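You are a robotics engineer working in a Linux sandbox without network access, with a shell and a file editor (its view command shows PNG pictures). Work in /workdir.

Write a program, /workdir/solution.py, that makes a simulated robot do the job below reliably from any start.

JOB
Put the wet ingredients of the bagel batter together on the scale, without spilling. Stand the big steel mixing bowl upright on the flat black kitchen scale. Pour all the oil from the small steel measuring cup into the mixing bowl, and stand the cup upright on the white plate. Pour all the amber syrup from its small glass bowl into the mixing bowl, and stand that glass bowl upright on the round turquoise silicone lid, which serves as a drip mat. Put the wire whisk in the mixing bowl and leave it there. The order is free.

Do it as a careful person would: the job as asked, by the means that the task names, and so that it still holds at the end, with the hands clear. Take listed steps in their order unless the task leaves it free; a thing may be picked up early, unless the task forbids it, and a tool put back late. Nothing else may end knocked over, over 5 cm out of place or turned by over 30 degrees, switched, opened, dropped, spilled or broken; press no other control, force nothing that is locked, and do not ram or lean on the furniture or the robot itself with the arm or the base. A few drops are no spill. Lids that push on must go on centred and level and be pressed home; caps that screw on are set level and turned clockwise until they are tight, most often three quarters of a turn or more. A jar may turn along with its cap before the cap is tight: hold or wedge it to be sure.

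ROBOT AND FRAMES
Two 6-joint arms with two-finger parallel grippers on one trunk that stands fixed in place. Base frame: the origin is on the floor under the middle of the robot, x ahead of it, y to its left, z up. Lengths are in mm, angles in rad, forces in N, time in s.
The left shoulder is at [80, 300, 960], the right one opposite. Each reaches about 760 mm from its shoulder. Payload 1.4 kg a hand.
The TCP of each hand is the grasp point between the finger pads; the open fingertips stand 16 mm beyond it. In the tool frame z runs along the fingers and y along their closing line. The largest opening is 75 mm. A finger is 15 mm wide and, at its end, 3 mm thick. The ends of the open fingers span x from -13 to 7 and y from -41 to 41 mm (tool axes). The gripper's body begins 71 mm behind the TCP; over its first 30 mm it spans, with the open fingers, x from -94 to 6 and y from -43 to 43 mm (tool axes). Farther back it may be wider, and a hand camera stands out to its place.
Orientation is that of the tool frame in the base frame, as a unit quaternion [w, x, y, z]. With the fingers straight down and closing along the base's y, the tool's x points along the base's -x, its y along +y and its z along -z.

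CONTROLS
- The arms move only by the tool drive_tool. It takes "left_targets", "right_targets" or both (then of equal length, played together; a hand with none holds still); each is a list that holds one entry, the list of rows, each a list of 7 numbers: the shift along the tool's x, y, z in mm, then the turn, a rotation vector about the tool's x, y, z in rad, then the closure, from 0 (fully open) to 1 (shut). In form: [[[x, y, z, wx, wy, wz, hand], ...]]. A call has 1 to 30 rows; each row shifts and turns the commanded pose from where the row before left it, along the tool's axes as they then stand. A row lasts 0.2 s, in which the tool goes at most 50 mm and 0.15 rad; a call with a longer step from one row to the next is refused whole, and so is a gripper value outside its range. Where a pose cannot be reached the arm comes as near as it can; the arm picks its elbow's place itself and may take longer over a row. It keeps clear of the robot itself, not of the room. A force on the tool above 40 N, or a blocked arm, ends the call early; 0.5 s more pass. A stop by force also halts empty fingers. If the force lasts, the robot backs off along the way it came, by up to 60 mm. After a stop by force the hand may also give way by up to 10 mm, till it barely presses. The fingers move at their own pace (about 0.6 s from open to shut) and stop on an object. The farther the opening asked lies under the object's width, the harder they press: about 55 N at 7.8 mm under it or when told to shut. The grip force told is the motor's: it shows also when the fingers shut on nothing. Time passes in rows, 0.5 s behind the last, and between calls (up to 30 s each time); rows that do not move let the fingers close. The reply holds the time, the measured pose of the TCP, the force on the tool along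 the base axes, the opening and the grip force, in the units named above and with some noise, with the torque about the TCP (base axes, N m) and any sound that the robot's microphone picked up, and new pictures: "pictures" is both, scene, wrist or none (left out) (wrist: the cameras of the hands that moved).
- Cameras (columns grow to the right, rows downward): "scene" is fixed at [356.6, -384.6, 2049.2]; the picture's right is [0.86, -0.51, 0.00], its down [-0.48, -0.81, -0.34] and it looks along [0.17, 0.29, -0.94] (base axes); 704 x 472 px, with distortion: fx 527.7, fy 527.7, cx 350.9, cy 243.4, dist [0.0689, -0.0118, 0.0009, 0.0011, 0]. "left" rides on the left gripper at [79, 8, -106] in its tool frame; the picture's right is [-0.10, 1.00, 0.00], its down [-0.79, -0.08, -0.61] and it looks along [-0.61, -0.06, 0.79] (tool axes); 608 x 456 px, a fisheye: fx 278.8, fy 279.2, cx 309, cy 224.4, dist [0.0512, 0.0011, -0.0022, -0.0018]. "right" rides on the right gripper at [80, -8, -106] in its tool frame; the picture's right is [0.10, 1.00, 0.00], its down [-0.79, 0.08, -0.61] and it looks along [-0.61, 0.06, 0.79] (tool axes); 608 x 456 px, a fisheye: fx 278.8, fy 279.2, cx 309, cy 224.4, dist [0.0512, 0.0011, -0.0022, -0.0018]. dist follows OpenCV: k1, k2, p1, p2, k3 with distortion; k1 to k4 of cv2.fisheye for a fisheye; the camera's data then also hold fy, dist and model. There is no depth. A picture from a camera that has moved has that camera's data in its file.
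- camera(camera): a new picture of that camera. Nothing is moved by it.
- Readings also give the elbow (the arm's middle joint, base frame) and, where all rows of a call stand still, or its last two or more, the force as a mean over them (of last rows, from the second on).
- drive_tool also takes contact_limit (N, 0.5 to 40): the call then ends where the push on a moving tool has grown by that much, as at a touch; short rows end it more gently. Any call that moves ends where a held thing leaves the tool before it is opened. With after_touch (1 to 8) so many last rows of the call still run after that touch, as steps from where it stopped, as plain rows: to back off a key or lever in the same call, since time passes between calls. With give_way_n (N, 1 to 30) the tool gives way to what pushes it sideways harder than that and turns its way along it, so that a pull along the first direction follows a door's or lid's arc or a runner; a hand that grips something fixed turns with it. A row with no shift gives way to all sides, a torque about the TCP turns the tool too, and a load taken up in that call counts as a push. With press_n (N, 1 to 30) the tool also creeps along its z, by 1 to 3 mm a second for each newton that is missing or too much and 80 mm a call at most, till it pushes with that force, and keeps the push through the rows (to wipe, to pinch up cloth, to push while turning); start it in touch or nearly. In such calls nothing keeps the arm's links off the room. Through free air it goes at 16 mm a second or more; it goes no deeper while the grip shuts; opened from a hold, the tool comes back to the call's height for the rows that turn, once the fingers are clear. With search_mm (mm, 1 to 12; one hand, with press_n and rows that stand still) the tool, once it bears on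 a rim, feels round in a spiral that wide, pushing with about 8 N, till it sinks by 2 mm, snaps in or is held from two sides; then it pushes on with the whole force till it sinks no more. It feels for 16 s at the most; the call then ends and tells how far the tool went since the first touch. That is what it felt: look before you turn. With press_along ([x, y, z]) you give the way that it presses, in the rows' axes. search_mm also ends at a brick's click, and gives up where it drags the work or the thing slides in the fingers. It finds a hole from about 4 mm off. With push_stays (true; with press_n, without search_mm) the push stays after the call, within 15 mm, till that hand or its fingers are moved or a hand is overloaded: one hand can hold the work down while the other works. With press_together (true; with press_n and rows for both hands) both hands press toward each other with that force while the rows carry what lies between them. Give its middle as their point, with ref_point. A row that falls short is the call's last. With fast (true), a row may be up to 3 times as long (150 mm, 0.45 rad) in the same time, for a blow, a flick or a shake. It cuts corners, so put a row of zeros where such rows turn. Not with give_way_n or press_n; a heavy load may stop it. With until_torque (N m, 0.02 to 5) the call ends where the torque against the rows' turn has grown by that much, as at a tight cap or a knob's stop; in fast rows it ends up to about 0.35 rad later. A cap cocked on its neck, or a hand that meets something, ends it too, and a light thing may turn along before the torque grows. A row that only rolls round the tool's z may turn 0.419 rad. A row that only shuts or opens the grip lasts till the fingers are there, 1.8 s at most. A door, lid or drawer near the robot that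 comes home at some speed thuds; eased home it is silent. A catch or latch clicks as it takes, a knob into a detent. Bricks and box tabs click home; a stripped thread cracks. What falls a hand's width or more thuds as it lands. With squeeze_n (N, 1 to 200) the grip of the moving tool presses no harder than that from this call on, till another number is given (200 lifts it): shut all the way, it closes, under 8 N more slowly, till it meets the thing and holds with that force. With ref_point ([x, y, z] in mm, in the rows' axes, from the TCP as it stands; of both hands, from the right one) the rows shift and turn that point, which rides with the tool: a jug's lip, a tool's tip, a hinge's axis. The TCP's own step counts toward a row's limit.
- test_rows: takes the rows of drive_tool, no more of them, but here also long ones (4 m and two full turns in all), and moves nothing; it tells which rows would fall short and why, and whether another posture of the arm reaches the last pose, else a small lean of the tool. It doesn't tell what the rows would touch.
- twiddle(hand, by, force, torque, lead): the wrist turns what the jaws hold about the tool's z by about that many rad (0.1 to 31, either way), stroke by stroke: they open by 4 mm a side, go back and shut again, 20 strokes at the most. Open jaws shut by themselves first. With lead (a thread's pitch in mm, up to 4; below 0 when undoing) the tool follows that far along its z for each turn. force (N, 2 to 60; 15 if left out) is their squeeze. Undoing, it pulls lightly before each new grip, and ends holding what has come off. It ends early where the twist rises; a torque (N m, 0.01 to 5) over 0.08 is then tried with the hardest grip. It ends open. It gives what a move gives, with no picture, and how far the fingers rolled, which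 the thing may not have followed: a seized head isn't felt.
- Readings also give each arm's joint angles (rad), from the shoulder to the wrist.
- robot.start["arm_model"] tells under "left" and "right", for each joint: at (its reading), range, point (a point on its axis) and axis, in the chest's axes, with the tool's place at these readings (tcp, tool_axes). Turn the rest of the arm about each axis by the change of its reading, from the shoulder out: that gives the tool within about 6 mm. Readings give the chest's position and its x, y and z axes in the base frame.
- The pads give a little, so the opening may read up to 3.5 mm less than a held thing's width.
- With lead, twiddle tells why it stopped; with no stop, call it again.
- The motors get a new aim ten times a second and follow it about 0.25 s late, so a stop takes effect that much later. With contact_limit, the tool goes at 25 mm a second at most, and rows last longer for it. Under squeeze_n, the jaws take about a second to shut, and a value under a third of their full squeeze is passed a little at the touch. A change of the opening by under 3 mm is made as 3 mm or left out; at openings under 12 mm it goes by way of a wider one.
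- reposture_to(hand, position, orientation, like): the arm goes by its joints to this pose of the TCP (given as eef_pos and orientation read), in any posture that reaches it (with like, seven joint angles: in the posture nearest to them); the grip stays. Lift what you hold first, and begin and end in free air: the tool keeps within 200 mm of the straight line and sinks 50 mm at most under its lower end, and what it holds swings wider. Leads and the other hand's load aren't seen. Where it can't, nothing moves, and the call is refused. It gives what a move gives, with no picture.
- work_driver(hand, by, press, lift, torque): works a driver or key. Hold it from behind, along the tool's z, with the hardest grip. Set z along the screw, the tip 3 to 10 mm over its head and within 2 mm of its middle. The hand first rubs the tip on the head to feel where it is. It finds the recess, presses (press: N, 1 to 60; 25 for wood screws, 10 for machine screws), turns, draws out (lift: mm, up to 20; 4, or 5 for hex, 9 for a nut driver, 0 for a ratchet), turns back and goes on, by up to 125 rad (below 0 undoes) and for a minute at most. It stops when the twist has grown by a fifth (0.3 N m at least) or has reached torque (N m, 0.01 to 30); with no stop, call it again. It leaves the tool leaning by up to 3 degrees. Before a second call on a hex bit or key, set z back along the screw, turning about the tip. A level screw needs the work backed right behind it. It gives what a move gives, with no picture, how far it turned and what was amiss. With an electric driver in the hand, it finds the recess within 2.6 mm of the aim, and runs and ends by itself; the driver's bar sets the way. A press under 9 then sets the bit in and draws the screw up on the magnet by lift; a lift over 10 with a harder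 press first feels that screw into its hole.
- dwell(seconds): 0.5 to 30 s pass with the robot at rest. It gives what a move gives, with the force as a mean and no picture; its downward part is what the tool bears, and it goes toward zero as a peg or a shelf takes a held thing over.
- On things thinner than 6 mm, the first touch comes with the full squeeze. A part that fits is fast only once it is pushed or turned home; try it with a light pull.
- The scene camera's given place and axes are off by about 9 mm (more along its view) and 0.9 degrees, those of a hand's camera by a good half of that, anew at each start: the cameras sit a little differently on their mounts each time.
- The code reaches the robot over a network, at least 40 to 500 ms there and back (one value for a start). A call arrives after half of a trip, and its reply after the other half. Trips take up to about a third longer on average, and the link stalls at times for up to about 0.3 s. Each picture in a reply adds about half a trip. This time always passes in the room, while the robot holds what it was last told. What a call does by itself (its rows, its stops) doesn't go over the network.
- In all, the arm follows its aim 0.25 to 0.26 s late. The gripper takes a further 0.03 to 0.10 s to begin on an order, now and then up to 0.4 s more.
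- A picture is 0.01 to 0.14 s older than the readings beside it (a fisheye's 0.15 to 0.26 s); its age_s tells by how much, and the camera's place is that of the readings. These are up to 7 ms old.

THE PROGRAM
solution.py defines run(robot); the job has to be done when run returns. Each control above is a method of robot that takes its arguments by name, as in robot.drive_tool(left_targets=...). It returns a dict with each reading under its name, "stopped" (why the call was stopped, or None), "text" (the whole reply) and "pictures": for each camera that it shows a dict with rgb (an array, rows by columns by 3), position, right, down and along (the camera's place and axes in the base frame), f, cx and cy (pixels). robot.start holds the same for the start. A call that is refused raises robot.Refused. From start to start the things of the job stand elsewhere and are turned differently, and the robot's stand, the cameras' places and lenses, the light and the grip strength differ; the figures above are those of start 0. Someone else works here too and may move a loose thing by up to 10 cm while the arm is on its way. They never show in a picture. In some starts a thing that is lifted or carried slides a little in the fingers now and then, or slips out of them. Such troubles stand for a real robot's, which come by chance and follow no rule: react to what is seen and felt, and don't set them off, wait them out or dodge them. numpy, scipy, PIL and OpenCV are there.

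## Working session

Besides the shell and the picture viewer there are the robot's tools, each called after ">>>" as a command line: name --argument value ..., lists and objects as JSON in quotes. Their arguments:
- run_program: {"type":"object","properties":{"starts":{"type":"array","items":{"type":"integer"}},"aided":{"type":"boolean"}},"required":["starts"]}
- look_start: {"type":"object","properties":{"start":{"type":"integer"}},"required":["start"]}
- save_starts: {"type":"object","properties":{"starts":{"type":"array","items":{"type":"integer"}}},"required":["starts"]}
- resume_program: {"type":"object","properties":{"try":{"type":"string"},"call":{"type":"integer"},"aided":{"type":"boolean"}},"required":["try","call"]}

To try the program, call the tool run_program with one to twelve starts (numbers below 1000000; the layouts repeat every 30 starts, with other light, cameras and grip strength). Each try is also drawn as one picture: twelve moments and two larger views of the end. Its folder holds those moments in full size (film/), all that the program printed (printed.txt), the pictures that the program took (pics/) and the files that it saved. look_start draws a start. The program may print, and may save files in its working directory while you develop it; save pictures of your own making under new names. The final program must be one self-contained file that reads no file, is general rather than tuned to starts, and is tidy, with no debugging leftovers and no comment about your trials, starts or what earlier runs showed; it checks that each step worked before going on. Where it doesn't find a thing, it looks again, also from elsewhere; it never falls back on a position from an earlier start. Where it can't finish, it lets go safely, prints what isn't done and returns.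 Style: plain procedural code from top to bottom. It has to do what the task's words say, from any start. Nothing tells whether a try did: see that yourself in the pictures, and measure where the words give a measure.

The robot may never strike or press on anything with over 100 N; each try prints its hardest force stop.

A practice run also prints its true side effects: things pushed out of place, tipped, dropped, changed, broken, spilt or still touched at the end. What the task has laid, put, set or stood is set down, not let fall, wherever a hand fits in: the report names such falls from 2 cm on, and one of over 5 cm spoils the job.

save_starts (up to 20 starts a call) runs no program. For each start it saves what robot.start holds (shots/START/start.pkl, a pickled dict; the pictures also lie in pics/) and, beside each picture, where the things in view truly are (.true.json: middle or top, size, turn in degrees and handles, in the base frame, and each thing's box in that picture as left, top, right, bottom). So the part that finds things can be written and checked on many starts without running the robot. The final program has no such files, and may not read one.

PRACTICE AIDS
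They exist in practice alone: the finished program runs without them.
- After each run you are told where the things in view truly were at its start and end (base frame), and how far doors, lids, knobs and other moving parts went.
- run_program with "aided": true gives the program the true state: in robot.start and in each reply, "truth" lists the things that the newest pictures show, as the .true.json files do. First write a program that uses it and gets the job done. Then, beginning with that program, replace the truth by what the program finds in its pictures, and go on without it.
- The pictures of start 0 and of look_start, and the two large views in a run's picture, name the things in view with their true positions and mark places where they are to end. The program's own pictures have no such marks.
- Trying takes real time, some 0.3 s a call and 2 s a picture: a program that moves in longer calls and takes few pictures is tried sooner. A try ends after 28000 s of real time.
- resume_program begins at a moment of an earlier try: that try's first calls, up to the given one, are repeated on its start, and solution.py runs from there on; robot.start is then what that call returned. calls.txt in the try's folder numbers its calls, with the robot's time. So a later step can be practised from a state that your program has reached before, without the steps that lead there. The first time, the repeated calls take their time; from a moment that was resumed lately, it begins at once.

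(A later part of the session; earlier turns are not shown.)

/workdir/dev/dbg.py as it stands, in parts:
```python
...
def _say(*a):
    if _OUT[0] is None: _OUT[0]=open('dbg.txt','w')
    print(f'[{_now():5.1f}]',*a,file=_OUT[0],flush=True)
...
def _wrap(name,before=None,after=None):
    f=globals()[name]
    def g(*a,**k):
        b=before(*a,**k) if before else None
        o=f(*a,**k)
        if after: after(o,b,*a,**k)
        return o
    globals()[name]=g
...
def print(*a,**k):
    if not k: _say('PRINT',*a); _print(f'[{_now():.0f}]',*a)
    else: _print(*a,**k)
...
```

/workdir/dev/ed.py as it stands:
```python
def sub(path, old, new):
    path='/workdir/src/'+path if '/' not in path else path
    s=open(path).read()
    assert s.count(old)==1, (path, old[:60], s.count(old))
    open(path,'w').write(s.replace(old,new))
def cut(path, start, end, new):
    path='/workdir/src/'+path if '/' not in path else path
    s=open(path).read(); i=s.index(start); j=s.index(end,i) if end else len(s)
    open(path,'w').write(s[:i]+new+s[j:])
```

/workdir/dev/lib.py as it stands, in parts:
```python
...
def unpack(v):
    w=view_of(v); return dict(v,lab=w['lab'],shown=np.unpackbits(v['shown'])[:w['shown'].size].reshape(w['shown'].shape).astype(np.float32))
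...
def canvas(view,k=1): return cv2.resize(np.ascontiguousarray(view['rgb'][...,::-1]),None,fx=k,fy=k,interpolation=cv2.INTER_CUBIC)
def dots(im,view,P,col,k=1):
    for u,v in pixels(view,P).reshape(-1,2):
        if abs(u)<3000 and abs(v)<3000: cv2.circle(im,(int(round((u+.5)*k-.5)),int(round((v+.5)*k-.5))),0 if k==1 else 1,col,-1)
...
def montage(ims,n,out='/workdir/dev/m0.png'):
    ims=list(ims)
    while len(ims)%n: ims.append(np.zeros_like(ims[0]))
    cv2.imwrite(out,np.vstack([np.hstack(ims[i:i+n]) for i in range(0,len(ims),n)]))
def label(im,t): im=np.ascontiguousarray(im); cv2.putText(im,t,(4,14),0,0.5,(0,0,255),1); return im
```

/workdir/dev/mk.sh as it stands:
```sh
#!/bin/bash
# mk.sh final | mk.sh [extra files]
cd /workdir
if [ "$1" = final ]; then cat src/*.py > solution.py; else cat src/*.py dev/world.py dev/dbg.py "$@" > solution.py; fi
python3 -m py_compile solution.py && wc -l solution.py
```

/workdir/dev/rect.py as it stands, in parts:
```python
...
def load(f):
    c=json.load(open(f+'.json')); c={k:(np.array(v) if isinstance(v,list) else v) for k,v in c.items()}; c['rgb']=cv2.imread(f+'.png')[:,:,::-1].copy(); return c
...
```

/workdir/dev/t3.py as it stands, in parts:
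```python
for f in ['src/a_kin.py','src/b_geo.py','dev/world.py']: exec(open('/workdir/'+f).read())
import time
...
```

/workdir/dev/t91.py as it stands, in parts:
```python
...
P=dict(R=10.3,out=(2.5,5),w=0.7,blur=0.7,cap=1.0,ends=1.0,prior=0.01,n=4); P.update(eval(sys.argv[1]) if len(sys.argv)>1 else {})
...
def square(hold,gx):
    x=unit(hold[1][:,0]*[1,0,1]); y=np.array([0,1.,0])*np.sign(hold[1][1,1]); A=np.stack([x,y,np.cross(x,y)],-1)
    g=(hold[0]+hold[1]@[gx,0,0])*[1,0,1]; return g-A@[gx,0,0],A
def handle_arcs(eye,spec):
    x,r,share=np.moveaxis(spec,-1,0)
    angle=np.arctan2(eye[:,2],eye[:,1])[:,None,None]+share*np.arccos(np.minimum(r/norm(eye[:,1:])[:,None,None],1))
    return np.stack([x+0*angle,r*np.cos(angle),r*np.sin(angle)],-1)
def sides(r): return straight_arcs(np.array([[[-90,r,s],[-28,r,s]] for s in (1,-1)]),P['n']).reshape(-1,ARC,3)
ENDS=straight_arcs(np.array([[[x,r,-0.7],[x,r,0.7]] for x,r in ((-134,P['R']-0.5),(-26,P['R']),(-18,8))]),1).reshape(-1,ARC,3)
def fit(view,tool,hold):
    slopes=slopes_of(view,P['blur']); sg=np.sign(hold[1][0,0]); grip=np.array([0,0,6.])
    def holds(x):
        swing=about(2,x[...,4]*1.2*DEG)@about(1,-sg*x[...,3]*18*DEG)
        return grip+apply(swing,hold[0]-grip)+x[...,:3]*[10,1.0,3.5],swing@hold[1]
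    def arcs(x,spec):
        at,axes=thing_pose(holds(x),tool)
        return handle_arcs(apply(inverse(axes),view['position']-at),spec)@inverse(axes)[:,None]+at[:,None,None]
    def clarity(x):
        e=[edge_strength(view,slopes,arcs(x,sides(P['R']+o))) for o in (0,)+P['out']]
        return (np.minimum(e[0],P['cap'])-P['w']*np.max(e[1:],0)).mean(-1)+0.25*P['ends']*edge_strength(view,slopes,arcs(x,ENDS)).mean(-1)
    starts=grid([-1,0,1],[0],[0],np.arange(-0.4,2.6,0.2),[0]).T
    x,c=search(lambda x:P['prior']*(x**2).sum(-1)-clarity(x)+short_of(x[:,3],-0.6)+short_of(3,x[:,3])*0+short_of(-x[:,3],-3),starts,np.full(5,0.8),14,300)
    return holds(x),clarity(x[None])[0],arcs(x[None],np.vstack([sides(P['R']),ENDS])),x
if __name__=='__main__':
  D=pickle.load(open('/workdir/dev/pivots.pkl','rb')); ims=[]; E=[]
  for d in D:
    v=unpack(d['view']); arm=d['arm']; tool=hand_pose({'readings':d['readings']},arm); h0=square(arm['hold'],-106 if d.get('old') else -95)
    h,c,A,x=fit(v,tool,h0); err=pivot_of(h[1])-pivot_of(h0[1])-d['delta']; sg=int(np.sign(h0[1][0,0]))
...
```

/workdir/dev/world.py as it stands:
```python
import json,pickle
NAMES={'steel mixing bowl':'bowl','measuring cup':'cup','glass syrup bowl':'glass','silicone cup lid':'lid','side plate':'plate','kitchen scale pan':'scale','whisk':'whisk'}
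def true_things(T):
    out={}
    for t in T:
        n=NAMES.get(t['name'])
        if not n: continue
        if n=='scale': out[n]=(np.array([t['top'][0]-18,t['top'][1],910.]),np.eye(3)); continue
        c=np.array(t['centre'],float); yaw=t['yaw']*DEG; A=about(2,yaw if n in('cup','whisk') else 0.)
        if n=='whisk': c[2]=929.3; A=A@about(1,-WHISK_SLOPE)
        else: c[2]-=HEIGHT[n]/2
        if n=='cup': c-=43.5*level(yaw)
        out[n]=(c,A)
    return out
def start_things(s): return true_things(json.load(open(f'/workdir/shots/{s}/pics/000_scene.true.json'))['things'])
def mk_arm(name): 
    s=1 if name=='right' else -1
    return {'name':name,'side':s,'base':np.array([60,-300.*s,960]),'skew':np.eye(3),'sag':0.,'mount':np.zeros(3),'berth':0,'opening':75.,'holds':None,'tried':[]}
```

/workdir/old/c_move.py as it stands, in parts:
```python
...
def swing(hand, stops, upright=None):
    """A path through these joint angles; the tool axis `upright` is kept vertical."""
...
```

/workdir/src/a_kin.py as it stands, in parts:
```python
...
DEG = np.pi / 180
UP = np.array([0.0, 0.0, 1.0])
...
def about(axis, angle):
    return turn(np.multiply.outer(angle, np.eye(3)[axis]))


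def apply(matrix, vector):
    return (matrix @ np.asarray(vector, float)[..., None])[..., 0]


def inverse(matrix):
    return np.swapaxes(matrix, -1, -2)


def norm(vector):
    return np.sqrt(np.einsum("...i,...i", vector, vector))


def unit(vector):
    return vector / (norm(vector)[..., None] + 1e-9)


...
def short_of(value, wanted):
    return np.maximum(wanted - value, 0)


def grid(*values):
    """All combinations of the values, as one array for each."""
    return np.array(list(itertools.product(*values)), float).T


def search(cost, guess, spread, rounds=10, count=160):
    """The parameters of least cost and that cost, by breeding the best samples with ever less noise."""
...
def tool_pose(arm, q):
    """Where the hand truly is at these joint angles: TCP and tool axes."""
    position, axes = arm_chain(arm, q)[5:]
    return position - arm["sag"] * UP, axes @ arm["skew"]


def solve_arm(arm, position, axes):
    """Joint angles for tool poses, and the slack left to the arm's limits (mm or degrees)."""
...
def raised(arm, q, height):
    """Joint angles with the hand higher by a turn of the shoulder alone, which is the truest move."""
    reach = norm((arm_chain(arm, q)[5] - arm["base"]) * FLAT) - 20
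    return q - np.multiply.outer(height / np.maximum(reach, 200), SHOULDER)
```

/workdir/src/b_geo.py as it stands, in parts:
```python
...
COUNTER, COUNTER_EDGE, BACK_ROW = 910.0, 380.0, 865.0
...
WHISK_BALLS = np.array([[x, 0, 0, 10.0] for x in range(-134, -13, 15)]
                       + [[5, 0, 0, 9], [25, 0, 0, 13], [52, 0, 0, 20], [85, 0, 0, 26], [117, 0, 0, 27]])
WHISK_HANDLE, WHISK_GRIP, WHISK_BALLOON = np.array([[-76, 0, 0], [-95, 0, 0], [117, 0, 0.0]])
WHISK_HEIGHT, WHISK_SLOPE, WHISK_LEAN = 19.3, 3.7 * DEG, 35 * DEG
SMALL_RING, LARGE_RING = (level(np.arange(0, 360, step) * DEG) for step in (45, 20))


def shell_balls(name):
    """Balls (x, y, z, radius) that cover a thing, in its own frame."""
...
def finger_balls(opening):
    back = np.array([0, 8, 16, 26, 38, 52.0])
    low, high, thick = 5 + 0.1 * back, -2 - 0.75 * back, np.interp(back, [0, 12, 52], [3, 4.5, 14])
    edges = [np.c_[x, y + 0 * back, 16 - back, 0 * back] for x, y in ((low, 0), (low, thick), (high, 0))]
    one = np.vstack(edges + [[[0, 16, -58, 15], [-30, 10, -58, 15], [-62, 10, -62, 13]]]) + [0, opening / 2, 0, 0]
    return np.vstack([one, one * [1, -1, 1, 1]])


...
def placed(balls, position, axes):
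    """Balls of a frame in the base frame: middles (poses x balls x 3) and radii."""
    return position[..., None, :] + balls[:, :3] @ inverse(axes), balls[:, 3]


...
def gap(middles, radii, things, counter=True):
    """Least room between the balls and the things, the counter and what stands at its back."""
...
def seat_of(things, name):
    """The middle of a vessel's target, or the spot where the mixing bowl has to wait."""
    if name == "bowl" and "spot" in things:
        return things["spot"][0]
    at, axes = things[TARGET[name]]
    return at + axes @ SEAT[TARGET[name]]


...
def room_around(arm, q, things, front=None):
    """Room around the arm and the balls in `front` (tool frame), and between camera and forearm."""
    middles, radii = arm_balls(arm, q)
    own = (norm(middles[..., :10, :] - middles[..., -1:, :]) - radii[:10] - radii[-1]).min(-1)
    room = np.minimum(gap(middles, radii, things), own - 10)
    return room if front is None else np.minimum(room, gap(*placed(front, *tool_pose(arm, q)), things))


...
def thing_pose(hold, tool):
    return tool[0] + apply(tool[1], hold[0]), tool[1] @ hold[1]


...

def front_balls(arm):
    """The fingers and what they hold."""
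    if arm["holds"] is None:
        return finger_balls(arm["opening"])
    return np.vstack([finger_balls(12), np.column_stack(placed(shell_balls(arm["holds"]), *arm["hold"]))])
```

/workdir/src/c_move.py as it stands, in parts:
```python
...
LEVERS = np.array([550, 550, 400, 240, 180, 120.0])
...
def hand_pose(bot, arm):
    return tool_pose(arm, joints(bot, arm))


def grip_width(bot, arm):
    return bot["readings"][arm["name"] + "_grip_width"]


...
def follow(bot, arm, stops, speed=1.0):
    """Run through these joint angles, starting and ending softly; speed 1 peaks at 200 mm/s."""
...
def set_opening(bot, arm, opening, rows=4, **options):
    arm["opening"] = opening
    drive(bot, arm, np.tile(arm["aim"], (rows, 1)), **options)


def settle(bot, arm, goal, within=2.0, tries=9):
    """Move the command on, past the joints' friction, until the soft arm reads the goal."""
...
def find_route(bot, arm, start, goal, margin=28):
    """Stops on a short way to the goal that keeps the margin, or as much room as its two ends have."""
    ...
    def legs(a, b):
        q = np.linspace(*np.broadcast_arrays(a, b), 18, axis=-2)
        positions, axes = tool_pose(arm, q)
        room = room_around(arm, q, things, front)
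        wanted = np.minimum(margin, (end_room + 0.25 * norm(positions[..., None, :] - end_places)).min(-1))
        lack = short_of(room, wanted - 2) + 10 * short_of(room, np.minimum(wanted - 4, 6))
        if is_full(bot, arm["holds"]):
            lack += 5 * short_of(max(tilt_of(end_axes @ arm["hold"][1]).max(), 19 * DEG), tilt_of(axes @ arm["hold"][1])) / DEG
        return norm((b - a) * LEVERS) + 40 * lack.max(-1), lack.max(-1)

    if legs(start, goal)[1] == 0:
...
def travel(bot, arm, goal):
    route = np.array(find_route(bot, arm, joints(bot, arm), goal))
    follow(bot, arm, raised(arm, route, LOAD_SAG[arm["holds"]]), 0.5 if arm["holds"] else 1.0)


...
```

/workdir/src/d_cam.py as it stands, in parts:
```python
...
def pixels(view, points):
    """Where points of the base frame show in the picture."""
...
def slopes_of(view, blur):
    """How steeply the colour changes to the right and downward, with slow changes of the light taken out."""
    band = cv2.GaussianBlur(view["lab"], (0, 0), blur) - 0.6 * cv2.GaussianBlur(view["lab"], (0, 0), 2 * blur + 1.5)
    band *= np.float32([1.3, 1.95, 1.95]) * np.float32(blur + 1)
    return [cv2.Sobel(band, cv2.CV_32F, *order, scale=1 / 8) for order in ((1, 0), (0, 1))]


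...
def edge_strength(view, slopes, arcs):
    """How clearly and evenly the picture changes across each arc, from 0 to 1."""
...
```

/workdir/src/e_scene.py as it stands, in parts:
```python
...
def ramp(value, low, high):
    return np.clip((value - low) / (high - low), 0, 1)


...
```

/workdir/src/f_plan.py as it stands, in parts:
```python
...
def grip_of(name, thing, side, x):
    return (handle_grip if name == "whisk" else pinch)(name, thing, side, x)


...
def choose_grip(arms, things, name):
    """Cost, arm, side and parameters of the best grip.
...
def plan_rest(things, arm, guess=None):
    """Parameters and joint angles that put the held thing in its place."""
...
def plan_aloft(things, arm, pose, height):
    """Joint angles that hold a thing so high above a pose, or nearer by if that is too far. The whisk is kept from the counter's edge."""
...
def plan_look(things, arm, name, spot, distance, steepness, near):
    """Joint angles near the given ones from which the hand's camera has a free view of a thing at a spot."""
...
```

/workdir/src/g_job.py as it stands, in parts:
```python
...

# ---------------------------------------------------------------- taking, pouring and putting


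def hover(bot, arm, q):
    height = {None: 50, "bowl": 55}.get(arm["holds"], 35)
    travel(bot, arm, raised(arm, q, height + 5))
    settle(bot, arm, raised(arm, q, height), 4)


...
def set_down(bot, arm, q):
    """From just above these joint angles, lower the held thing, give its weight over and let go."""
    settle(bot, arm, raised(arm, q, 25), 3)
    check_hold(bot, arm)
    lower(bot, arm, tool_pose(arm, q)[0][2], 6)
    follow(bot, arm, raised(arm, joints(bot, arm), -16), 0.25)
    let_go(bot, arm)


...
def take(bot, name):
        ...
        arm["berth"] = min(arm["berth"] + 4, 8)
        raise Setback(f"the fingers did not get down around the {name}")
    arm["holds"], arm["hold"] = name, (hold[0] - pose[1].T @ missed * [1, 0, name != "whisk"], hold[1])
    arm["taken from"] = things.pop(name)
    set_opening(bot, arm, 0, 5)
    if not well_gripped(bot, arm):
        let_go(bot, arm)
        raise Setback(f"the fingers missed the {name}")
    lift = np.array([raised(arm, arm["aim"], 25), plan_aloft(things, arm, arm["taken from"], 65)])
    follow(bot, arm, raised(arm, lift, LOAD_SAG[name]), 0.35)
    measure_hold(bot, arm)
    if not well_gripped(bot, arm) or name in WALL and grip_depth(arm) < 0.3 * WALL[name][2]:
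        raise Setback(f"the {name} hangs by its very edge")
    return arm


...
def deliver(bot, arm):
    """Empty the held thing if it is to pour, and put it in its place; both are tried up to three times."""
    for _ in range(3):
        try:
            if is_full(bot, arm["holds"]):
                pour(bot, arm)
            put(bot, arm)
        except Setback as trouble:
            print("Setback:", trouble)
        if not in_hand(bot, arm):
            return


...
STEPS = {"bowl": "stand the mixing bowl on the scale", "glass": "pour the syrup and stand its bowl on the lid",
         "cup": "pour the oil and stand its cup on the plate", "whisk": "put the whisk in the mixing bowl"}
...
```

```bash
cd /workdir; cat > dev/t92.py <<'E'
exec(open('/workdir/dev/t91.py').read().split("def fit(")[0])
def fit(view,tool,hold,spread,starts=np.zeros(5),prior=0.01):
    slopes=slopes_of(view,P['blur']); sg=np.sign(hold[1][0,0]); grip=np.array([-2,0,6.])
    def holds(x):
        x=x*spread; swing=about(2,x[...,4]*DEG)@about(1,-sg*x[...,3]*DEG)
        return grip+apply(swing,hold[0]-grip)+x[...,:3],swing@hold[1]
    def arcs(x,spec):
        at,axes=thing_pose(holds(x),tool)
        return handle_arcs(apply(inverse(axes),view['position']-at),spec)@inverse(axes)[:,None]+at[:,None,None]
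    def clarity(x):
        A=arcs(x,sides(P['R'])); s=pixels(view,A); long=ramp(norm(s[...,0,:]-s[...,-1,:]),0,P.get('len',14))
        e=[edge_strength(view,slopes,arcs(x,sides(P['R']+o))) for o in (0,)+P['out']]
        return (long*(np.minimum(e[0],P['cap'])-P['w']*np.max(e[1:],0))).mean(-1)+0.25*P['ends']*edge_strength(view,slopes,arcs(x,ENDS)).mean(-1)
    x,c=search(lambda x:prior*(x**2).sum(-1)-clarity(x)+short_of(x[:,3]*spread[3],-8)+short_of(55,x[:,3]*spread[3])*0+short_of(-x[:,3]*spread[3],-55),starts,np.full(5,0.8)*(spread>0),12,300)
    return holds(x),clarity(x[None])[0],arcs(x[None],np.vstack([sides(P['R']),ENDS])),x*spread
if __name__=='__main__':
  D=[d for d in pickle.load(open('/workdir/dev/pivots.pkl','rb')) if not d.get('old')]; ims=[]; E=[]
  for d in D:
    v=unpack(d['view']); arm=d['arm']; tool=hand_pose({'readings':d['readings']},arm); sg=int(np.sign(arm['hold'][1][0,0]))
    if d['id'].endswith('lift'):
        h0,c,A,x=fit(v,tool,square(arm['hold'],-95),np.array([10,1,3.5,2,1.2])); print(d['id'],'ref',x,round(c,2)); im=canvas(v); dots(im,v,A,(0,0,255)); ims.append(label(im[:340,200:420],d['id'])); continue
    h,c,A,x=fit(v,tool,h0,np.array([1.5,0.3,1,25,0.3]),grid([0],[0],[0],np.arange(0,2.2,0.1),[0]).T)
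    c0=fit(v,tool,h0,np.array([1.5,0.3,1,2,0.3]))[1]; err=x[3]-d['delta']
    print('   ',d['id'],sg,f"true {d['delta']:.0f} err {err:.0f} c {c:.2f} gain {c-c0:.2f}",flush=True)
  montage(ims,5)
E
time python3 dev/t92.py
```

```text
5lift ref [ 3.   0.8  0.5  0.6 -0.7] 0.23
    5look0 -1 true 1 err 35 c 0.35 gain 0.13
    5up150 -1 true 0 err 32 c 0.26 gain 0.05
7lift ref [ 8.7 -0.8  1.5 -0.2  0.6] 0.19
    7look0 -1 true 2 err 6 c 0.17 gain 0.01
    7up150 -1 true 0 err 18 c 0.20 gain 0.02
17lift ref [10.3  0.3  1.2 -0.   1.6] 0.51
    17look0 1 true 1 err -8 c 0.54 gain 0.03
    17up150 1 true 1 err -4 c 0.48 gain -0.00
4lift ref [-5.6 -0.8  1.1 -0.1  0.4] 0.16
    4look0 -1 true -2 err 2 c 0.18 gain -0.00
    4up150 -1 true -1 err -1 c 0.18 gain 0.00
6lift ref [ 0.7 -1.1 -1.2 -0.3 -0.3] 0.23
    6look0 -1 true 1 err 25 c 0.26 gain 0.04
    6up150 -1 true 1 err 15 c 0.29 gain 0.06
11lift ref [-3.3 -1.   2.8  0.2 -0.2] 0.2
    11look0 -1 true -1 err -6 c 0.19 gain 0.01
    11up150 -1 true -1 err 0 c 0.21 gain 0.00
305lift ref [10.1  0.6  2.   0.1  0.8] 0.32
    305look0 -1 true 3 err -5 c 0.25 gain -0.00
    305up60 -1 true 19 err -0 c 0.19 gain 0.02
    305look60 -1 true 21 err -25 c 0.19 gain 0.01
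    305up110 -1 true 31 err -22 c 0.18 gain 0.03
    305look110 -1 true 33 err -39 c 0.17 gain 0.01
    305up160 -1 true 42 err -7 c 0.14 gain 0.04
    305look160 -1 true 46 err -49 c 0.18 gain -0.00
307lift ref [-5.7  0.5  0.8 -0.2  0.4] 0.46
    307look0 1 true 0 err 22 c 0.28 gain 0.00
    307up60 1 true 20 err 6 c 0.43 gain 0.13
    307look60 1 true 20 err 16 c 0.32 gain 0.15
    307up110 1 true 21 err 5 c 0.50 gain 0.18
    307look110 1 true 21 err -10 c 0.27 gain -0.03
    307up160 1 true 21 err 5 c 0.45 gain 0.16
    307look160 1 true 21 err -25 c 0.28 gain -0.00
306lift ref [-3.9  0.7 -2.8  0.4 -1. ] 0.43
    306look0 1 true 2 err 6 c 0.35 gain 0.05
    306up60 1 true 20 err 6 c 0.42 gain 0.13
    306look60 1 true 21 err 3 c 0.37 gain 0.14
    306up110 1 true 32 err 13 c 0.39 gain 0.11
    306look110 1 true 37 err 10 c 0.35 gain 0.10
    306up160 1 true 35 err 10 c 0.41 gain 0.15
    306look160 1 true 40 err 15 c 0.34 gain 0.11
4lift ref [ 4.   0.2  2.7 -0.3  0. ] 0.52
    4look0 1 true 0 err -7 c 0.39 gain -0.02
    4up60 1 true 18 err 5 c 0.57 gain 0.32
    4look60 1 true 18 err -1 c 0.42 gain 0.13
    4up110 1 true 31 err 3 c 0.61 gain 0.32
    4look110 1 true 31 err 3 c 0.44 gain 0.22
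    4up160 1 true 31 err 4 c 0.59 gain 0.30
    4look160 1 true 32 err 0 c 0.44 gain 0.24
real	0m21.864s
user	0m21.784s
sys	0m0.345s
```

View /workdir/dev/m0.png

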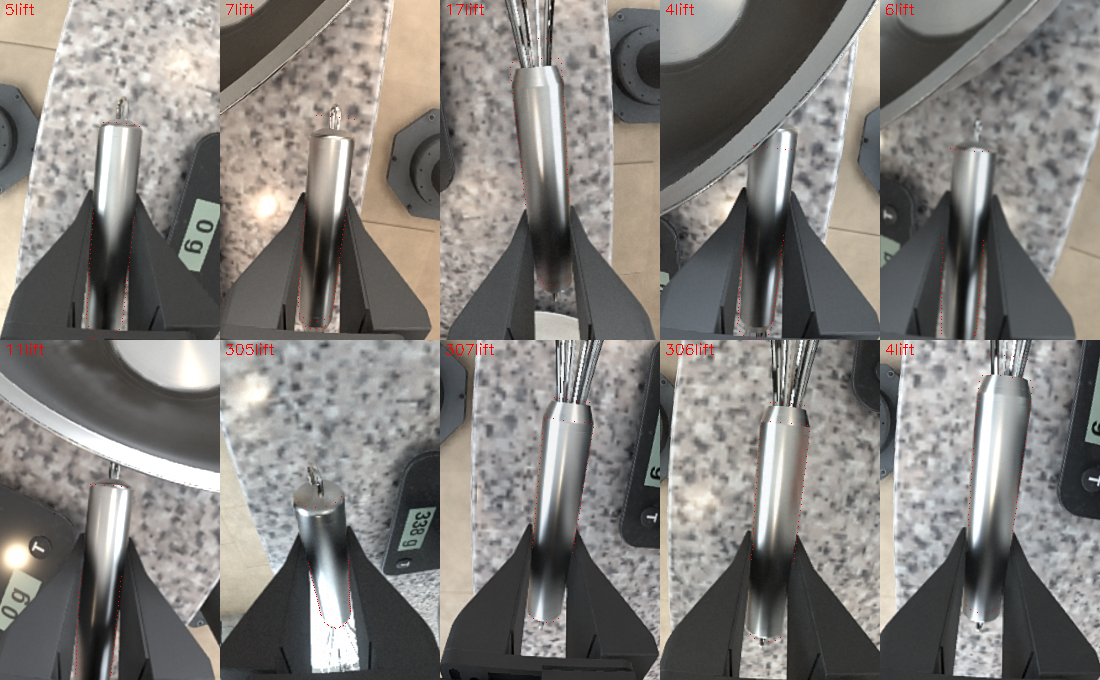

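```bash
cd /workdir; python3 - <<'E'
exec(open('dev/ed.py').read())
cut('b_geo.py','def front_balls(arm):',None,'''def front_balls(arm):
    """The fingers and what they hold. The whisk may droop between them, so it takes up the room under it, too."""
    if arm["holds"] is None:
        return finger_balls(arm["opening"])
    balls = np.column_stack(placed(shell_balls(arm["holds"]), *arm["hold"]))
    droops = WHISK_DROOPS * np.sign(arm["hold"][1][0, 0]) if arm["holds"] == "whisk" else []
    return np.vstack([finger_balls(12), balls] + [np.column_stack(placed(balls[-4:], 0 * UP, about(1, -droop))) for droop in droops])
''')
sub('b_geo.py','WHISK_HEIGHT, WHISK_SLOPE, WHISK_LEAN = 19.3, 3.7 * DEG, 35 * DEG\n','WHISK_HEIGHT, WHISK_SLOPE, WHISK_LEAN = 19.3, 3.7 * DEG, 35 * DEG\nWHISK_DROOPS = np.array([14, 28, 42]) * DEG\n')
sub('g_job.py','''def hover(bot, arm, q):
    height = {None: 50, "bowl": 55}.get(arm["holds"], 35)
    travel(bot, arm, raised(arm, q, height + 5))
    settle(bot, arm, raised(arm, q, height), 4)
''','''def hover(bot, arm, q):
    travel(bot, arm, raised(arm, q, HOVER[arm["holds"]] + 5))
    settle(bot, arm, raised(arm, q, HOVER[arm["holds"]]), 4)
''')
sub('g_job.py','''# ---------------------------------------------------------------- taking, pouring and putting

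''','''# ---------------------------------------------------------------- taking, pouring and putting

HOVER = {None: 50, "bowl": 55, "cup": 35, "glass": 35, "whisk": 170}

''')
sub('g_job.py','''    """From just above these joint angles, lower the held thing, give its weight over and let go."""
    settle(bot, arm, raised(arm, q, 25), 3)
''','''    """From above these joint angles, lower the held thing, give its weight over and let go."""
    settle(bot, arm, raised(arm, q, 110 if arm["holds"] == "whisk" else 25), 3)
''')
sub('g_job.py','plan_aloft(things, arm, arm["taken from"], 65)])','plan_aloft(things, arm, arm["taken from"], 65)])\n    if name == "whisk":\n        lift = np.vstack([lift, raised(arm, lift[-1], 100)])')
sub('g_job.py','''    """Empty the held thing if it is to pour, and put it in its place; both are tried up to three times."""
    for _ in range(3):
''','''    """Empty the held thing if it is to pour, and put it in its place. A vessel gets three tries; the whisk is gripped anew for each."""
    for _ in range(1 if arm["holds"] == "whisk" else 3):
''')
E
cat > dev/t93.py <<'E'
exec(open('/workdir/dev/lib.py').read())
def final_things(s):
    T=start_things(s)
    for n in ('bowl','glass','cup'): T[n]=(seat_of(T,n),T[n][1] if n!='cup' else about(2,-0.3))
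    return T
def drooped(arm,d):
    S=about(1,-d*DEG*np.sign(arm['hold'][1][0,0])); return np.column_stack(placed(np.column_stack(placed(WHISK_BALLS,*arm['hold'])),0*UP,S))
for s in (0,1,4,5,6,7,11,17,18,20):
    T=final_things(s); arms=[mk_arm('left'),mk_arm('right')]
    c,arm,side,x=choose_grip(arms,T,'whisk'); pose,hold,_=grip_of('whisk',T['whisk'],side,x)
    arm.update(holds='whisk',hold=hold); w=T.pop('whisk'); bot={'things':T}
    q0=solve_arm(arm,*pose)[0]; al=plan_aloft(T,arm,w,65); lift=[q0,raised(arm,q0,25),al,raised(arm,al,100)]
    rest=plan_rest(T,arm)[1]; look=plan_look(T,arm,'bowl',T['bowl'][0]+125*UP,318,54,raised(arm,rest,90)); hov=raised(arm,rest,HOVER['whisk']+5)
    r1=[lift[-1]]+list(find_route(bot,arm,lift[-1],look)); r2=[look]+list(find_route(bot,arm,look,hov))
    def fine(r): return np.vstack([np.linspace(a,b,20) for a,b in zip(r,r[1:])])
    def rooms(r,th=T,counter=False): return [round(gap(*placed(drooped(arm,d),*tool_pose(arm,fine(r))),th,counter).min()) for d in (0,20,40,60)]
    def armroom(r): return round(room_around(arm,fine(r),T).min())
    def minx(r): return round(placed(drooped(arm,0),*tool_pose(arm,fine(r)))[0][...,0].mean(-1).min())
    print(s,arm['name'],side,'| lift',rooms(lift),armroom(lift),minx(lift[2:]),'| to look',len(r1),rooms(r1),armroom(r1),minx(r1),'z',round(tool_pose(arm,look)[0][2]),'| to hover',len(r2),rooms(r2),armroom(r2),minx(r2),'z',round(tool_pose(arm,hov)[0][2]),'| to 110',rooms([hov,raised(arm,rest,110)]),flush=True)
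E
time python3 dev/t93.py
```

```text
0 left -1 | lift [37, 23, 17, 6] 63 421 | to look 4 [74, 41, 34, -14] 103 348 z 1226 | to hover 2 [104, 92, 61, 65] 117 510 z 1250 | to 110 [69, 40, -18, 32]
1 right -1 | lift [23, 17, 8, -8] 34 418 | to look 4 [173, 55, 24, -12] 108 395 z 1203 | to hover 2 [76, 58, 33, 9] 111 511 z 1251 | to 110 [60, 47, -21, 14]
4 right -1 | lift [23, 16, 8, -6] 30 430 | to look 4 [75, 48, 31, -6] 108 418 z 1200 | to hover 2 [95, 80, 58, 31] 109 513 z 1251 | to 110 [68, 41, -20, 30]
5 left -1 | lift [22, 11, 5, 0] 49 429 | to look 4 [48, 28, 28, -11] 97 333 z 1224 | to hover 2 [97, 87, 50, 45] 115 514 z 1251 | to 110 [66, 43, -25, 24]
6 left -1 | lift [23, 15, 12, -12] 28 424 | to look 4 [73, 64, 24, -26] 113 382 z 1220 | to hover 2 [84, 76, 32, 34] 113 538 z 1250 | to 110 [61, 46, -21, 13]
7 right -1 | lift [56, 25, 12, -6] 26 420 | to look 4 [173, 63, 38, -9] 110 420 z 1204 | to hover 2 [86, 71, 43, 21] 111 510 z 1251 | to 110 [64, 44, -23, 19]
11 right -1 | lift [23, 12, 0, -12] 30 424 | to look 4 [77, 47, 29, -12] 107 365 z 1201 | to hover 2 [85, 69, 43, 18] 110 511 z 1251 | to 110 [64, 44, -23, 20]
17 left -1 | lift [44, 24, 17, 7] 42 421 | to look 4 [96, 56, 36, -23] 96 350 z 1223 | to hover 2 [94, 85, 47, 46] 117 519 z 1251 | to 110 [65, 44, -24, 22]
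18 right -1 | lift [23, 18, 12, -2] 30 421 | to look 4 [173, 55, 30, -7] 111 421 z 1206 | to hover 2 [93, 77, 51, 27] 112 517 z 1251 | to 110 [67, 43, -25, 25]
20 left -1 | lift [23, 18, 20, -3] 31 417 | to look 4 [75, 62, 30, -28] 111 417 z 1197 | to hover 2 [76, 58, 30, 15] 112 542 z 1250 | to 110 [60, 47, -21, 12]
real	1m37.562s
user	1m32.578s
sys	0m5.117s
```

```bash
cd /workdir; python3 - <<'E'
exec(open('dev/ed.py').read())
sub('b_geo.py','np.array([14, 28, 42]) * DEG','np.array([15, 30]) * DEG')
sub('g_job.py','raised(arm, lift[-1], 100)','raised(arm, lift[-1], 70)')
sub('c_move.py','''        return norm((b - a) * LEVERS) + 40 * lack.max(-1), lack.max(-1)
''','''        overhang = short_of(thing_pose(arm["hold"], (positions, axes))[0][..., 0].min(-1), COUNTER_EDGE + 30) if arm["holds"] == "whisk" else 0
        return norm((b - a) * LEVERS) + 40 * lack.max(-1) + 5 * overhang, lack.max(-1)
''')
E
sed -i 's/raised(arm,al,100)/raised(arm,al,70)/; s/for d in (0,20,40,60)/for d in (0,20,30,45)/' dev/t93.py; time python3 dev/t93.py
```

```text
0 left -1 | lift [37, 23, 21, 15] 63 429 | to look 4 [50, 41, 39, 15] 102 357 z 1224 | to hover 2 [103, 92, 70, 62] 118 510 z 1250 | to 110 [69, 40, 7, -14]
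1 right -1 | lift [23, 17, 15, 4] 34 427 | to look 4 [61, 43, 29, -5] 110 427 z 1206 | to hover 2 [77, 61, 51, 31] 111 514 z 1251 | to 110 [60, 47, 13, -29]
4 right -1 | lift [23, 16, 14, 5] 30 437 | to look 4 [55, 46, 30, -14] 111 420 z 1205 | to hover 2 [97, 84, 68, 56] 111 520 z 1251 | to 110 [68, 41, 7, -16]
5 left -1 | lift [22, 11, 8, 4] 49 437 | to look 4 [50, 43, 29, -6] 99 356 z 1224 | to hover 2 [97, 86, 63, 49] 118 514 z 1251 | to 110 [66, 43, 9, -23]
6 left -1 | lift [23, 15, 18, 5] 28 431 | to look 4 [59, 56, 28, -15] 115 416 z 1217 | to hover 2 [84, 75, 51, 29] 116 538 z 1250 | to 110 [61, 46, 13, -28]
7 right -1 | lift [56, 25, 18, 5] 26 429 | to look 4 [60, 45, 28, -3] 110 429 z 1198 | to hover 2 [84, 66, 55, 36] 111 509 z 1251 | to 110 [64, 44, 11, -26]
11 right -1 | lift [23, 12, 6, -3] 30 433 | to look 4 [56, 41, 30, -5] 109 425 z 1198 | to hover 2 [84, 67, 56, 37] 110 512 z 1251 | to 110 [64, 44, 11, -26]
17 left -1 | lift [44, 24, 22, 14] 42 430 | to look 4 [61, 54, 38, 5] 97 352 z 1220 | to hover 2 [94, 84, 61, 46] 117 519 z 1251 | to 110 [65, 44, 10, -24]
18 right -1 | lift [23, 18, 18, 8] 30 429 | to look 4 [62, 47, 38, 5] 111 428 z 1199 | to hover 2 [91, 74, 63, 43] 111 520 z 1251 | to 110 [67, 43, 9, -22]
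20 left -1 | lift [23, 18, 23, 14] 31 424 | to look 4 [66, 46, 26, -13] 112 417 z 1193 | to hover 2 [75, 57, 47, 27] 112 542 z 1250 | to 110 [60, 47, 14, -28]
real	1m26.350s
user	1m22.210s
sys	0m4.279s
```

```bash
cd /workdir; grep -a "TAKE whisk" runs/063_start*/dbg.txt; cat > dev/p5.py <<'E'


# ======== probe: a droop that the program is not told of
for _k in ('glass','cup'): STEPS.pop(_k)
DROOP_HEIGHT=HH
def true_hold(bot,arm):
    t=[t for t in TRUTH['raw'] if t['name']=='whisk']
    if not t: return None
    c,h=np.array(t[0]['centre'],float),np.array(t[0]['handles'][0],float); p,A=hand_pose(bot,arm)
    return (c-p)@A,unit(c-h)@A
def snap(bot,arm,tag):
    set_opening(bot,arm,arm['opening'],1,pictures='both'); th=true_hold(bot,arm)
    _say('SNAP',tag,'w',grip_width(bot,arm),'pivot',th and round(np.arctan2(th[1][2],abs(th[1][0]))/DEG),[(t['centre'],t.get('tilt'),t.get('foot_top_z')) for t in TRUTH['raw'] if NAMES.get(t['name']) in('whisk','bowl')])
_deliver=deliver
def deliver(bot,arm):
    if arm['holds']=='whisk' and DROOP_HEIGHT:
        keep=arm['aim']; snap(bot,arm,'lift')
        q=plan_aloft(bot['things'],arm,arm['taken from'],DROOP_HEIGHT); follow(bot,arm,q,0.4); settle(bot,arm,q,5)
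        for f in (30,16,11,8,5,3): set_opening(bot,arm,0,6,squeeze_n=f)
        set_opening(bot,arm,0,8,squeeze_n=200); follow(bot,arm,keep,0.35); snap(bot,arm,'drooped')
    _deliver(bot,arm)
_wrap('let_go',before=lambda bot,arm:arm['holds']=='whisk' and snap(bot,arm,'before release'),after=lambda o,b,bot,arm:b is None and snap(bot,arm,'after release'))
E
sed 's/=HH/=75/' dev/p5.py > /tmp/p5.py; dev/mk.sh /tmp/p5.py
```

```text
runs/063_start305/dbg.txt:[118.1] TAKE whisk call 50
runs/063_start306/dbg.txt:[105.4] TAKE whisk call 45
runs/063_start306/dbg.txt:[165.1] TAKE whisk call 71
runs/063_start306/dbg.txt:[201.3] TAKE whisk call 81
runs/063_start307/dbg.txt:[102.9] TAKE whisk call 44
runs/063_start4/dbg.txt:[104.0] TAKE whisk call 46
1573 solution.py
```

>>> resume_program --try "063_start307" --call 44 --aided true

```text
start 307: the program ran to its end; ended at 395 s after 134 calls; force stops 0; side effects: none; picture: runs/064_start307/film.png
truly, at the start (base frame, mm): steel mixing bowl middle [510.0, -320.0, 972.0], turned -90.0 degrees; kitchen scale pan top [628.0, -60.0, 928.0], turned -90.0 degrees; measuring cup middle [732.0, 160.0, 936.0], turned 0.0 degrees; side plate middle [491.0, 325.0, 920.0], turned -32.0 degrees; glass syrup bowl middle [801.0, -219.0, 935.0], turned -14.0 degrees; silicone cup lid middle [720.0, -350.0, 920.0], turned -90.0 degrees; whisk middle [412.0, -18.0, 937.0], turned 93.0 degrees; baking unit top drawer middle [609.0, 250.0, 723.0], slid to 0.0 (shut 0.0, open 380.0)
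truly, at the end (base frame, mm): steel mixing bowl middle [597.0, -103.0, 990.0], turned -31.0 degrees; kitchen scale pan top [628.0, -60.0, 928.0], turned -90.0 degrees; measuring cup middle [732.0, 160.0, 936.0], turned 0.0 degrees; side plate middle [491.0, 325.0, 920.0], turned -32.0 degrees; glass syrup bowl middle [801.0, -219.0, 935.0], turned -14.0 degrees; silicone cup lid middle [720.0, -350.0, 920.0], turned -90.0 degrees; whisk middle [568.0, -155.0, 1023.0], turned 43.0 degrees
truly, parts that move: baking unit top drawer slides from 0 (shut) to 380 (open) mm: 0 at the start, 0 to 0 on the way, 0 at the end; kitchen scale tare button slides from 0 (shut) to 2 (open) mm: -0 at the start, -0 to -0 on the way, -0 at the end; bowl cupboard drawer slides from 0 (shut) to 380 (open) mm: 0 at the start, 0 to 0 on the way, 0 at the end
[395] All four steps are done.
```

>>> resume_program --try "063_start305" --call 50 --aided true

```text
start 305: the program ran to its end; ended at 359 s after 105 calls; force stops 0; side effects: none; picture: runs/065_start305/film.png
truly, at the start (base frame, mm): steel mixing bowl middle [486.0, -289.0, 972.0], turned 10.0 degrees; kitchen scale pan top [628.0, 40.0, 928.0], turned -90.0 degrees; measuring cup middle [732.0, 260.0, 936.0], turned 0.0 degrees; side plate middle [485.0, 362.0, 920.0], turned 150.0 degrees; glass syrup bowl middle [802.0, -104.0, 935.0], turned -173.0 degrees; silicone cup lid middle [722.0, -278.0, 920.0], turned 98.0 degrees; whisk middle [425.0, 27.0, 937.0], turned -79.0 degrees; kitchen scale tare button middle [524.0, -15.0, 929.0], slid to -0.0 (shut 0.0, open 2.0); kitchen scale middle [610.0, 40.0, 919.0], turned -90.0 degrees; baking unit top drawer middle [609.0, 350.0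, 723.0], slid to 0.0 (shut 0.0, open 380.0)
truly, at the end (base frame, mm): steel mixing bowl middle [596.0, -3.0, 990.0], turned 69.0 degrees; kitchen scale pan top [628.0, 40.0, 928.0], turned -90.0 degrees; measuring cup middle [732.0, 260.0, 936.0], turned 0.0 degrees; side plate middle [485.0, 362.0, 920.0], turned 150.0 degrees; glass syrup bowl middle [802.0, -104.0, 935.0], turned -173.0 degrees; silicone cup lid middle [722.0, -278.0, 920.0], turned 98.0 degrees; whisk middle [562.0, -50.0, 1022.0], turned 39.0 degrees
truly, parts that move: kitchen scale tare button slides from 0 (shut) to 2 (open) mm: -0 at the start, -0 to -0 on the way, -0 at the end; baking unit top drawer slides from 0 (shut) to 380 (open) mm: 0 at the start, 0 to 0 on the way, 0 at the end; bowl cupboard drawer slides from 0 (shut) to 380 (open) mm: 0 at the start, 0 to 0 on the way, 0 at the end
[359] All four steps are done.
```

>>> resume_program --try "063_start4" --call 46 --aided true

```text
start 4: the program ran to its end; ended at 310 s after 100 calls; force stops 0; side effects: none; picture: runs/066_start4/film.png
truly, at the start (base frame, mm): steel mixing bowl middle [510.0, -220.0, 972.0], turned -90.0 degrees; kitchen scale pan top [628.0, 40.0, 928.0], turned -90.0 degrees; measuring cup middle [732.0, 260.0, 936.0], turned 0.0 degrees; side plate middle [480.0, 415.0, 920.0], turned -82.0 degrees; glass syrup bowl middle [788.0, -106.0, 935.0], turned 5.0 degrees; silicone cup lid middle [715.0, -274.0, 920.0], turned -8.0 degrees; whisk middle [440.0, 50.0, 937.0], turned 90.0 degrees; baking unit top drawer middle [609.0, 350.0, 723.0], slid to 0.0 (shut 0.0, open 380.0); bowl cupboard drawer middle [609.0, -275.0, 734.0], slid to 0.0 (shut 0.0,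 open 380.0); kitchen scale tare button middle [524.0, -15.0, 929.0], slid to -0.0 (shut 0.0, open 2.0); kitchen scale middle [610.0, 40.0, 919.0], turned -90.0 degrees
truly, at the end (base frame, mm): steel mixing bowl middle [614.0, 6.0, 990.0], turned -78.0 degrees; kitchen scale pan top [628.0, 40.0, 928.0], turned -90.0 degrees; measuring cup middle [732.0, 260.0, 936.0], turned 0.0 degrees; side plate middle [520.0, 327.0, 920.0], turned -84.0 degrees; glass syrup bowl middle [788.0, -106.0, 935.0], turned 5.0 degrees; silicone cup lid middle [715.0, -274.0, 920.0], turned -8.0 degrees; whisk middle [619.0, -58.0, 1024.0], turned 71.0 degrees
truly, parts that move: baking unit top drawer slides from 0 (shut) to 380 (open) mm: 0 at the start, 0 to 0 on the way, 0 at the end; bowl cupboard drawer slides from 0 (shut) to 380 (open) mm: 0 at the start, 0 to 0 on the way, 0 at the end; kitchen scale tare button slides from 0 (shut) to 2 (open) mm: -0 at the start, -0 to -0 on the way, -0 at the end
[310] All four steps are done.
```

```bash
cd /workdir; for r in 064_start307 065_start305 066_start4; do echo == $r; grep -a "SNAP\|handle\|GRIP\|PRINT\|STOP\|TRUE MOVE\|lower\|settle\|sight" runs/$r/dbg.txt | cut -c1-190; done
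```

```text
== 064_start307
[128.6] GRIP bowl 6.2 right -1 [-25.  33.   0.   0.]
[146.9]   sight bowl 0.56 shift [11. -6.  0.] skew [2.5 0.9 1.1] sag 8.9 err [  6.  -7. -18.]
[158.2]   settle 1 calls, off [-0.7 -0.2  0.1] 0.2 deg
[163.1]   settle 3 calls, off [ 0.5 -0.5  1.2] 0.1 deg
[167.1]   lower 3 calls, left -1.2 lag 4.2
[182.0]   settle 2 calls, off [-1.5 -0.6  1.8] 0.4 deg
[188.9]   settle 2 calls, off [ 1.9 -0.2 -0.1] 0.4 deg
[193.2]   lower 4 calls, left -0.6 lag -30.8
[206.4]   ** TRUE MOVE bowl [ 19.  18. -85.] to [601. -86. 928.] {'yaw': -17.0, 'tilt': 0, 'foot_top_z': [928.0, 1053.0]}
[206.4] GRIP whisk 34.4 right -1 [-10. -10.  -4.  34.]
[230.1]   handle 0.62 shift [13.  8.] err [ 9. 11.]
[235.1]   settle 1 calls, off [-0.4 -0.1 -1.8] 0.2 deg
[235.9]   handle 0.61 shift [-2. -8.] err [6. 3.]
[238.1]   settle 1 calls, off [-1.   1.   0.8] 0.6 deg
[242.6]   lower 4 calls, left -0.1 lag 3.5
[243.4]   handle 0.53 shift [-1. -1.] err [5. 2.]
[255.3] SNAP lift w 19.5 pivot 0 [([601.0, -86.0, 990.0], 0, [928.0, 1053.0]), ([416.0, -47.0, 1094.0], 10, [1057.0, 1131.0])]
[257.9]   settle 0 calls, off [-1.  -3.8 -2. ] 0.7 deg
[274.1] SNAP drooped w 19.5 pivot 32 [([601.0, -86.0, 990.0], 0, [928.0, 1053.0]), ([436.0, -52.0, 1046.0], 31, [954.0, 1139.0])]
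[279.4]   sight bowl 0.52 shift [ 4. -2.  0.] skew [-3.9  0.3 -1.1] sag -7.5 err [ 7. -4.  0.]
[289.6]   settle 2 calls, off [ 1.1 -0.4 -2.8] 0.1 deg
[296.0]   settle 4 calls, off [ 0.3 -0.2  2.3] 0.5 deg
[304.8]   lower 5 calls, left 20.6 lag 23.9
[306.1]   ** TRUE MOVE bowl [ 55. -20.   0.] to [ 656. -106.  928.] {'yaw': -4.0, 'tilt': 0, 'foot_top_z': [928.0, 1053.0]}
[306.9] SNAP before release w 19.5 pivot 30 [([656.0, -106.0, 990.0], 0, [928.0, 1053.0]), ([653.0, -173.0, 1040.0], 74, [908.0, 1172.0])]
[308.8]   ** TRUE MOVE whisk [-6.  5.  0.] to [ 647. -168.  929.] {'yaw': 60.0, 'tilt': 67, 'foot_top_z': [908.0, 1141.0]}
[309.6] SNAP after release w 56.5 pivot 20 [([656.0, -106.0, 990.0], 0, [928.0, 1053.0]), ([647.0, -168.0, 1024.0], 67, [908.0, 1141.0])]
[319.1] GRIP bowl 11.3 right -1 [-49.  33.  -0.   1.]
[337.9]   sight bowl 0.53 shift [ 2. -1.  0.] skew [3.2 1.2 1.9] sag -2.7 err [ 7. -5.  0.]
[347.2]   settle 0 calls, off [ 2.   1.5 -0.8] 0.7 deg
[351.1]   settle 2 calls, off [-1.1 -0.1  1.5] 0.2 deg
[355.5]   lower 3 calls, left 0.4 lag 5.0
[361.2]   ** TRUE MOVE whisk [ 2. 35.  0.] to [ 649. -133.  929.] {'yaw': 84.0, 'tilt': 73, 'foot_top_z': [982.0, 1221.0]}
[373.1]   settle 2 calls, off [ 1.2 -0.1 -0.4] 0.4 deg
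[373.1]   ** TRUE MOVE whisk [-88. -27.   0.] to [ 561. -159.  929.] {'yaw': 46.0, 'tilt': 70, 'foot_top_z': [960.0, 1167.0]}
[379.8]   settle 2 calls, off [ 1.6 -2.   1.1] 0.3 deg
[383.4]   lower 3 calls, left 7.8 lag -19.2
[395.3]   ** TRUE MOVE bowl [  8.  -2. -48.] to [ 597. -103.  928.] {'yaw': -31.0, 'tilt': 0, 'foot_top_z': [928.0, 1053.0]}
[395.3]   ** TRUE MOVE whisk [7. 4. 0.] to [ 568. -155.  929.] {'yaw': 43.0, 'tilt': 75, 'foot_top_z': [909.0, 1136.0]}
[395.3] PRINT All four steps are done.
== 065_start305
[145.8] GRIP bowl 6.5 left -1 [-78.  34.  -0.   0.]
[162.4]   sight bowl 0.56 shift [-8. 16.  0.] skew [2.2 1.4 0.6] sag 6.2 err [  2.  -5. -18.]
[173.6]   settle 0 calls, off [0.1 0.3 1.8] 0.4 deg
[179.2]   settle 3 calls, off [ 0.1 -0.2 -1.8] 0.2 deg
[184.7]   lower 4 calls, left 0.4 lag 5.8
[201.7]   settle 3 calls, off [ 0.5 -0.5  1.1] 0.3 deg
[211.8]   settle 3 calls, off [ 0.4  0.1 -1.6] 0.2 deg
[221.9]   lower 8 calls, left 8.9 lag 8.7
[233.2]   ** TRUE MOVE bowl [  24.  -36. -108.] to [594.   5. 928.] {'yaw': 63.0, 'tilt': 0, 'foot_top_z': [928.0, 1053.0]}
[233.2] GRIP whisk 22.7 left 1 [-12.   1.  52.  15.]
[254.8]   handle 0.58 shift [-19.   9.] err [-9. -2.]
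[260.8]   settle 1 calls, off [-0.3 -0.8 -1.4] 0.2 deg
[261.8]   handle 0.65 shift [4. 2.] err [-6. -1.]
[264.0]   settle 1 calls, off [-0.3  0.7 -0.1] 0.3 deg
[268.0]   lower 3 calls, left -0.6 lag 3.8
[269.0]   handle 0.58 shift [5. 2.] err [-1.  1.]
[281.4] SNAP lift w 20.0 pivot 8 [([594.0, 5.0, 990.0], 0, [928.0, 1053.0]), ([428.0, 44.0, 1081.0], 11, [1042.0, 1120.0])]
[284.3]   settle 0 calls, off [-3.   2.6 -0.1] 0.5 deg
[301.8] SNAP drooped w 19.6 pivot 31 [([594.0, 5.0, 990.0], 0, [928.0, 1053.0]), ([435.0, 42.0, 1046.0], 24, [969.0, 1124.0])]
[310.8]   sight bowl 0.55 shift [15.  1.  0.] skew [-5.5 -0.2 -1.9] sag -10.0 err [10.  4.  0.]
[331.3]   settle 1 calls, off [-1.3  1.   1. ] 0.3 deg
[336.4]   settle 2 calls, off [ 0.3 -0.8 -1.4] 0.3 deg
[342.2]   lower 3 calls, left 45.2 lag 12.1
[343.3]   ** TRUE MOVE bowl [ 2. -8.  1.] to [596.  -3. 928.] {'yaw': 69.0, 'tilt': 0, 'foot_top_z': [928.0, 1053.0]}
[344.2] SNAP before release w 19.6 pivot 32 [([596.0, -3.0, 991.0], 0, [928.0, 1053.0]), ([568.0, -80.0, 1066.0], 79, [941.0, 1191.0])]
[346.4]   ** TRUE MOVE whisk [-6. 30.  0.] to [562. -50. 929.] {'yaw': 39.0, 'tilt': 81, 'foot_top_z': [912.0, 1132.0]}
[347.4] SNAP after release w 55.5 pivot 12 [([596.0, -3.0, 990.0], 0, [928.0, 1053.0]), ([562.0, -50.0, 1022.0], 81, [912.0, 1132.0])]
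[358.8] PRINT All four steps are done.
== 066_start4
[129.1] GRIP bowl 6.3 left -1 [-107.   34.    0.   -0.]
[148.1]   sight bowl 0.57 shift [20. 15.  0.] skew [4.  0.4 4.1] sag 8.6 err [ 14.   5. -18.]
[158.3]   settle 0 calls, off [-0.1  1.3  1.4] 0.4 deg
[165.1]   settle 5 calls, off [ 0.9  0.5 -0. ] 0.3 deg
[170.8]   lower 5 calls, left -0.2 lag 8.6
[185.6]   settle 2 calls, off [-0.3 -0.4 -0.8] 0.1 deg
[192.9]   settle 2 calls, off [ 1.  -0.   0.3] 0.8 deg
[196.2]   lower 3 calls, left -1.8 lag -33.6
[208.0]   ** TRUE MOVE bowl [  5.   1. -79.] to [601.   9. 928.] {'yaw': -83.0, 'tilt': 0, 'foot_top_z': [928.0, 1053.0]}
[208.0] GRIP whisk 63.1 right -1 [-19.  -3.  30.   3.]
[226.8]   handle 0.68 shift [ 7. 10.] err [ 0. -1.]
[231.4]   settle 1 calls, off [1.6 0.6 0.2] 0.5 deg
[232.2]   handle 0.68 shift [10.  0.] err [10.  0.]
[234.3]   settle 1 calls, off [-0.5  0.3  1.7] 0.5 deg
[238.0]   lower 3 calls, left -0.9 lag 4.6
[238.8]   handle 0.52 shift [4. 1.] err [13.  1.]
[249.9] SNAP lift w 19.6 pivot 6 [([601.0, 9.0, 990.0], 0, [928.0, 1053.0]), ([438.0, 28.0, 1074.0], 9, [1038.0, 1110.0])]
[252.5]   settle 0 calls, off [-1.7 -2.8 -0.6] 0.6 deg
[268.4] SNAP drooped w 19.9 pivot 28 [([601.0, 9.0, 990.0], 0, [928.0, 1053.0]), ([447.0, 29.0, 1034.0], 20, [959.0, 1109.0])]
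[274.7]   sight bowl 0.51 shift [-19.  -6.   0.] skew [1.1 0.1 0.6] sag 3.6 err [ 2. -0.  0.]
[283.8]   settle 1 calls, off [-0.9 -1.9  2.2] 0.5 deg
[288.6]   settle 2 calls, off [ 0.2 -0.7  0.7] 0.2 deg
[295.7]   lower 4 calls, left 24.8 lag 14.6
[296.8]   ** TRUE MOVE bowl [13. -3.  0.] to [614.   6. 928.] {'yaw': -78.0, 'tilt': 0, 'foot_top_z': [928.0, 1053.0]}
[297.6] SNAP before release w 19.9 pivot 26 [([614.0, 6.0, 990.0], 0, [928.0, 1053.0]), ([628.0, -67.0, 1037.0], 69, [907.0, 1167.0])]
[299.4]   ** TRUE MOVE whisk [-9.  9.  0.] to [619. -58. 929.] {'yaw': 71.0, 'tilt': 79, 'foot_top_z': [910.0, 1138.0]}
[300.2] SNAP after release w 55.7 pivot 19 [([614.0, 6.0, 990.0], 0, [928.0, 1053.0]), ([619.0, -58.0, 1024.0], 79, [910.0, 1138.0])]
[309.7] PRINT All four steps are done.
```

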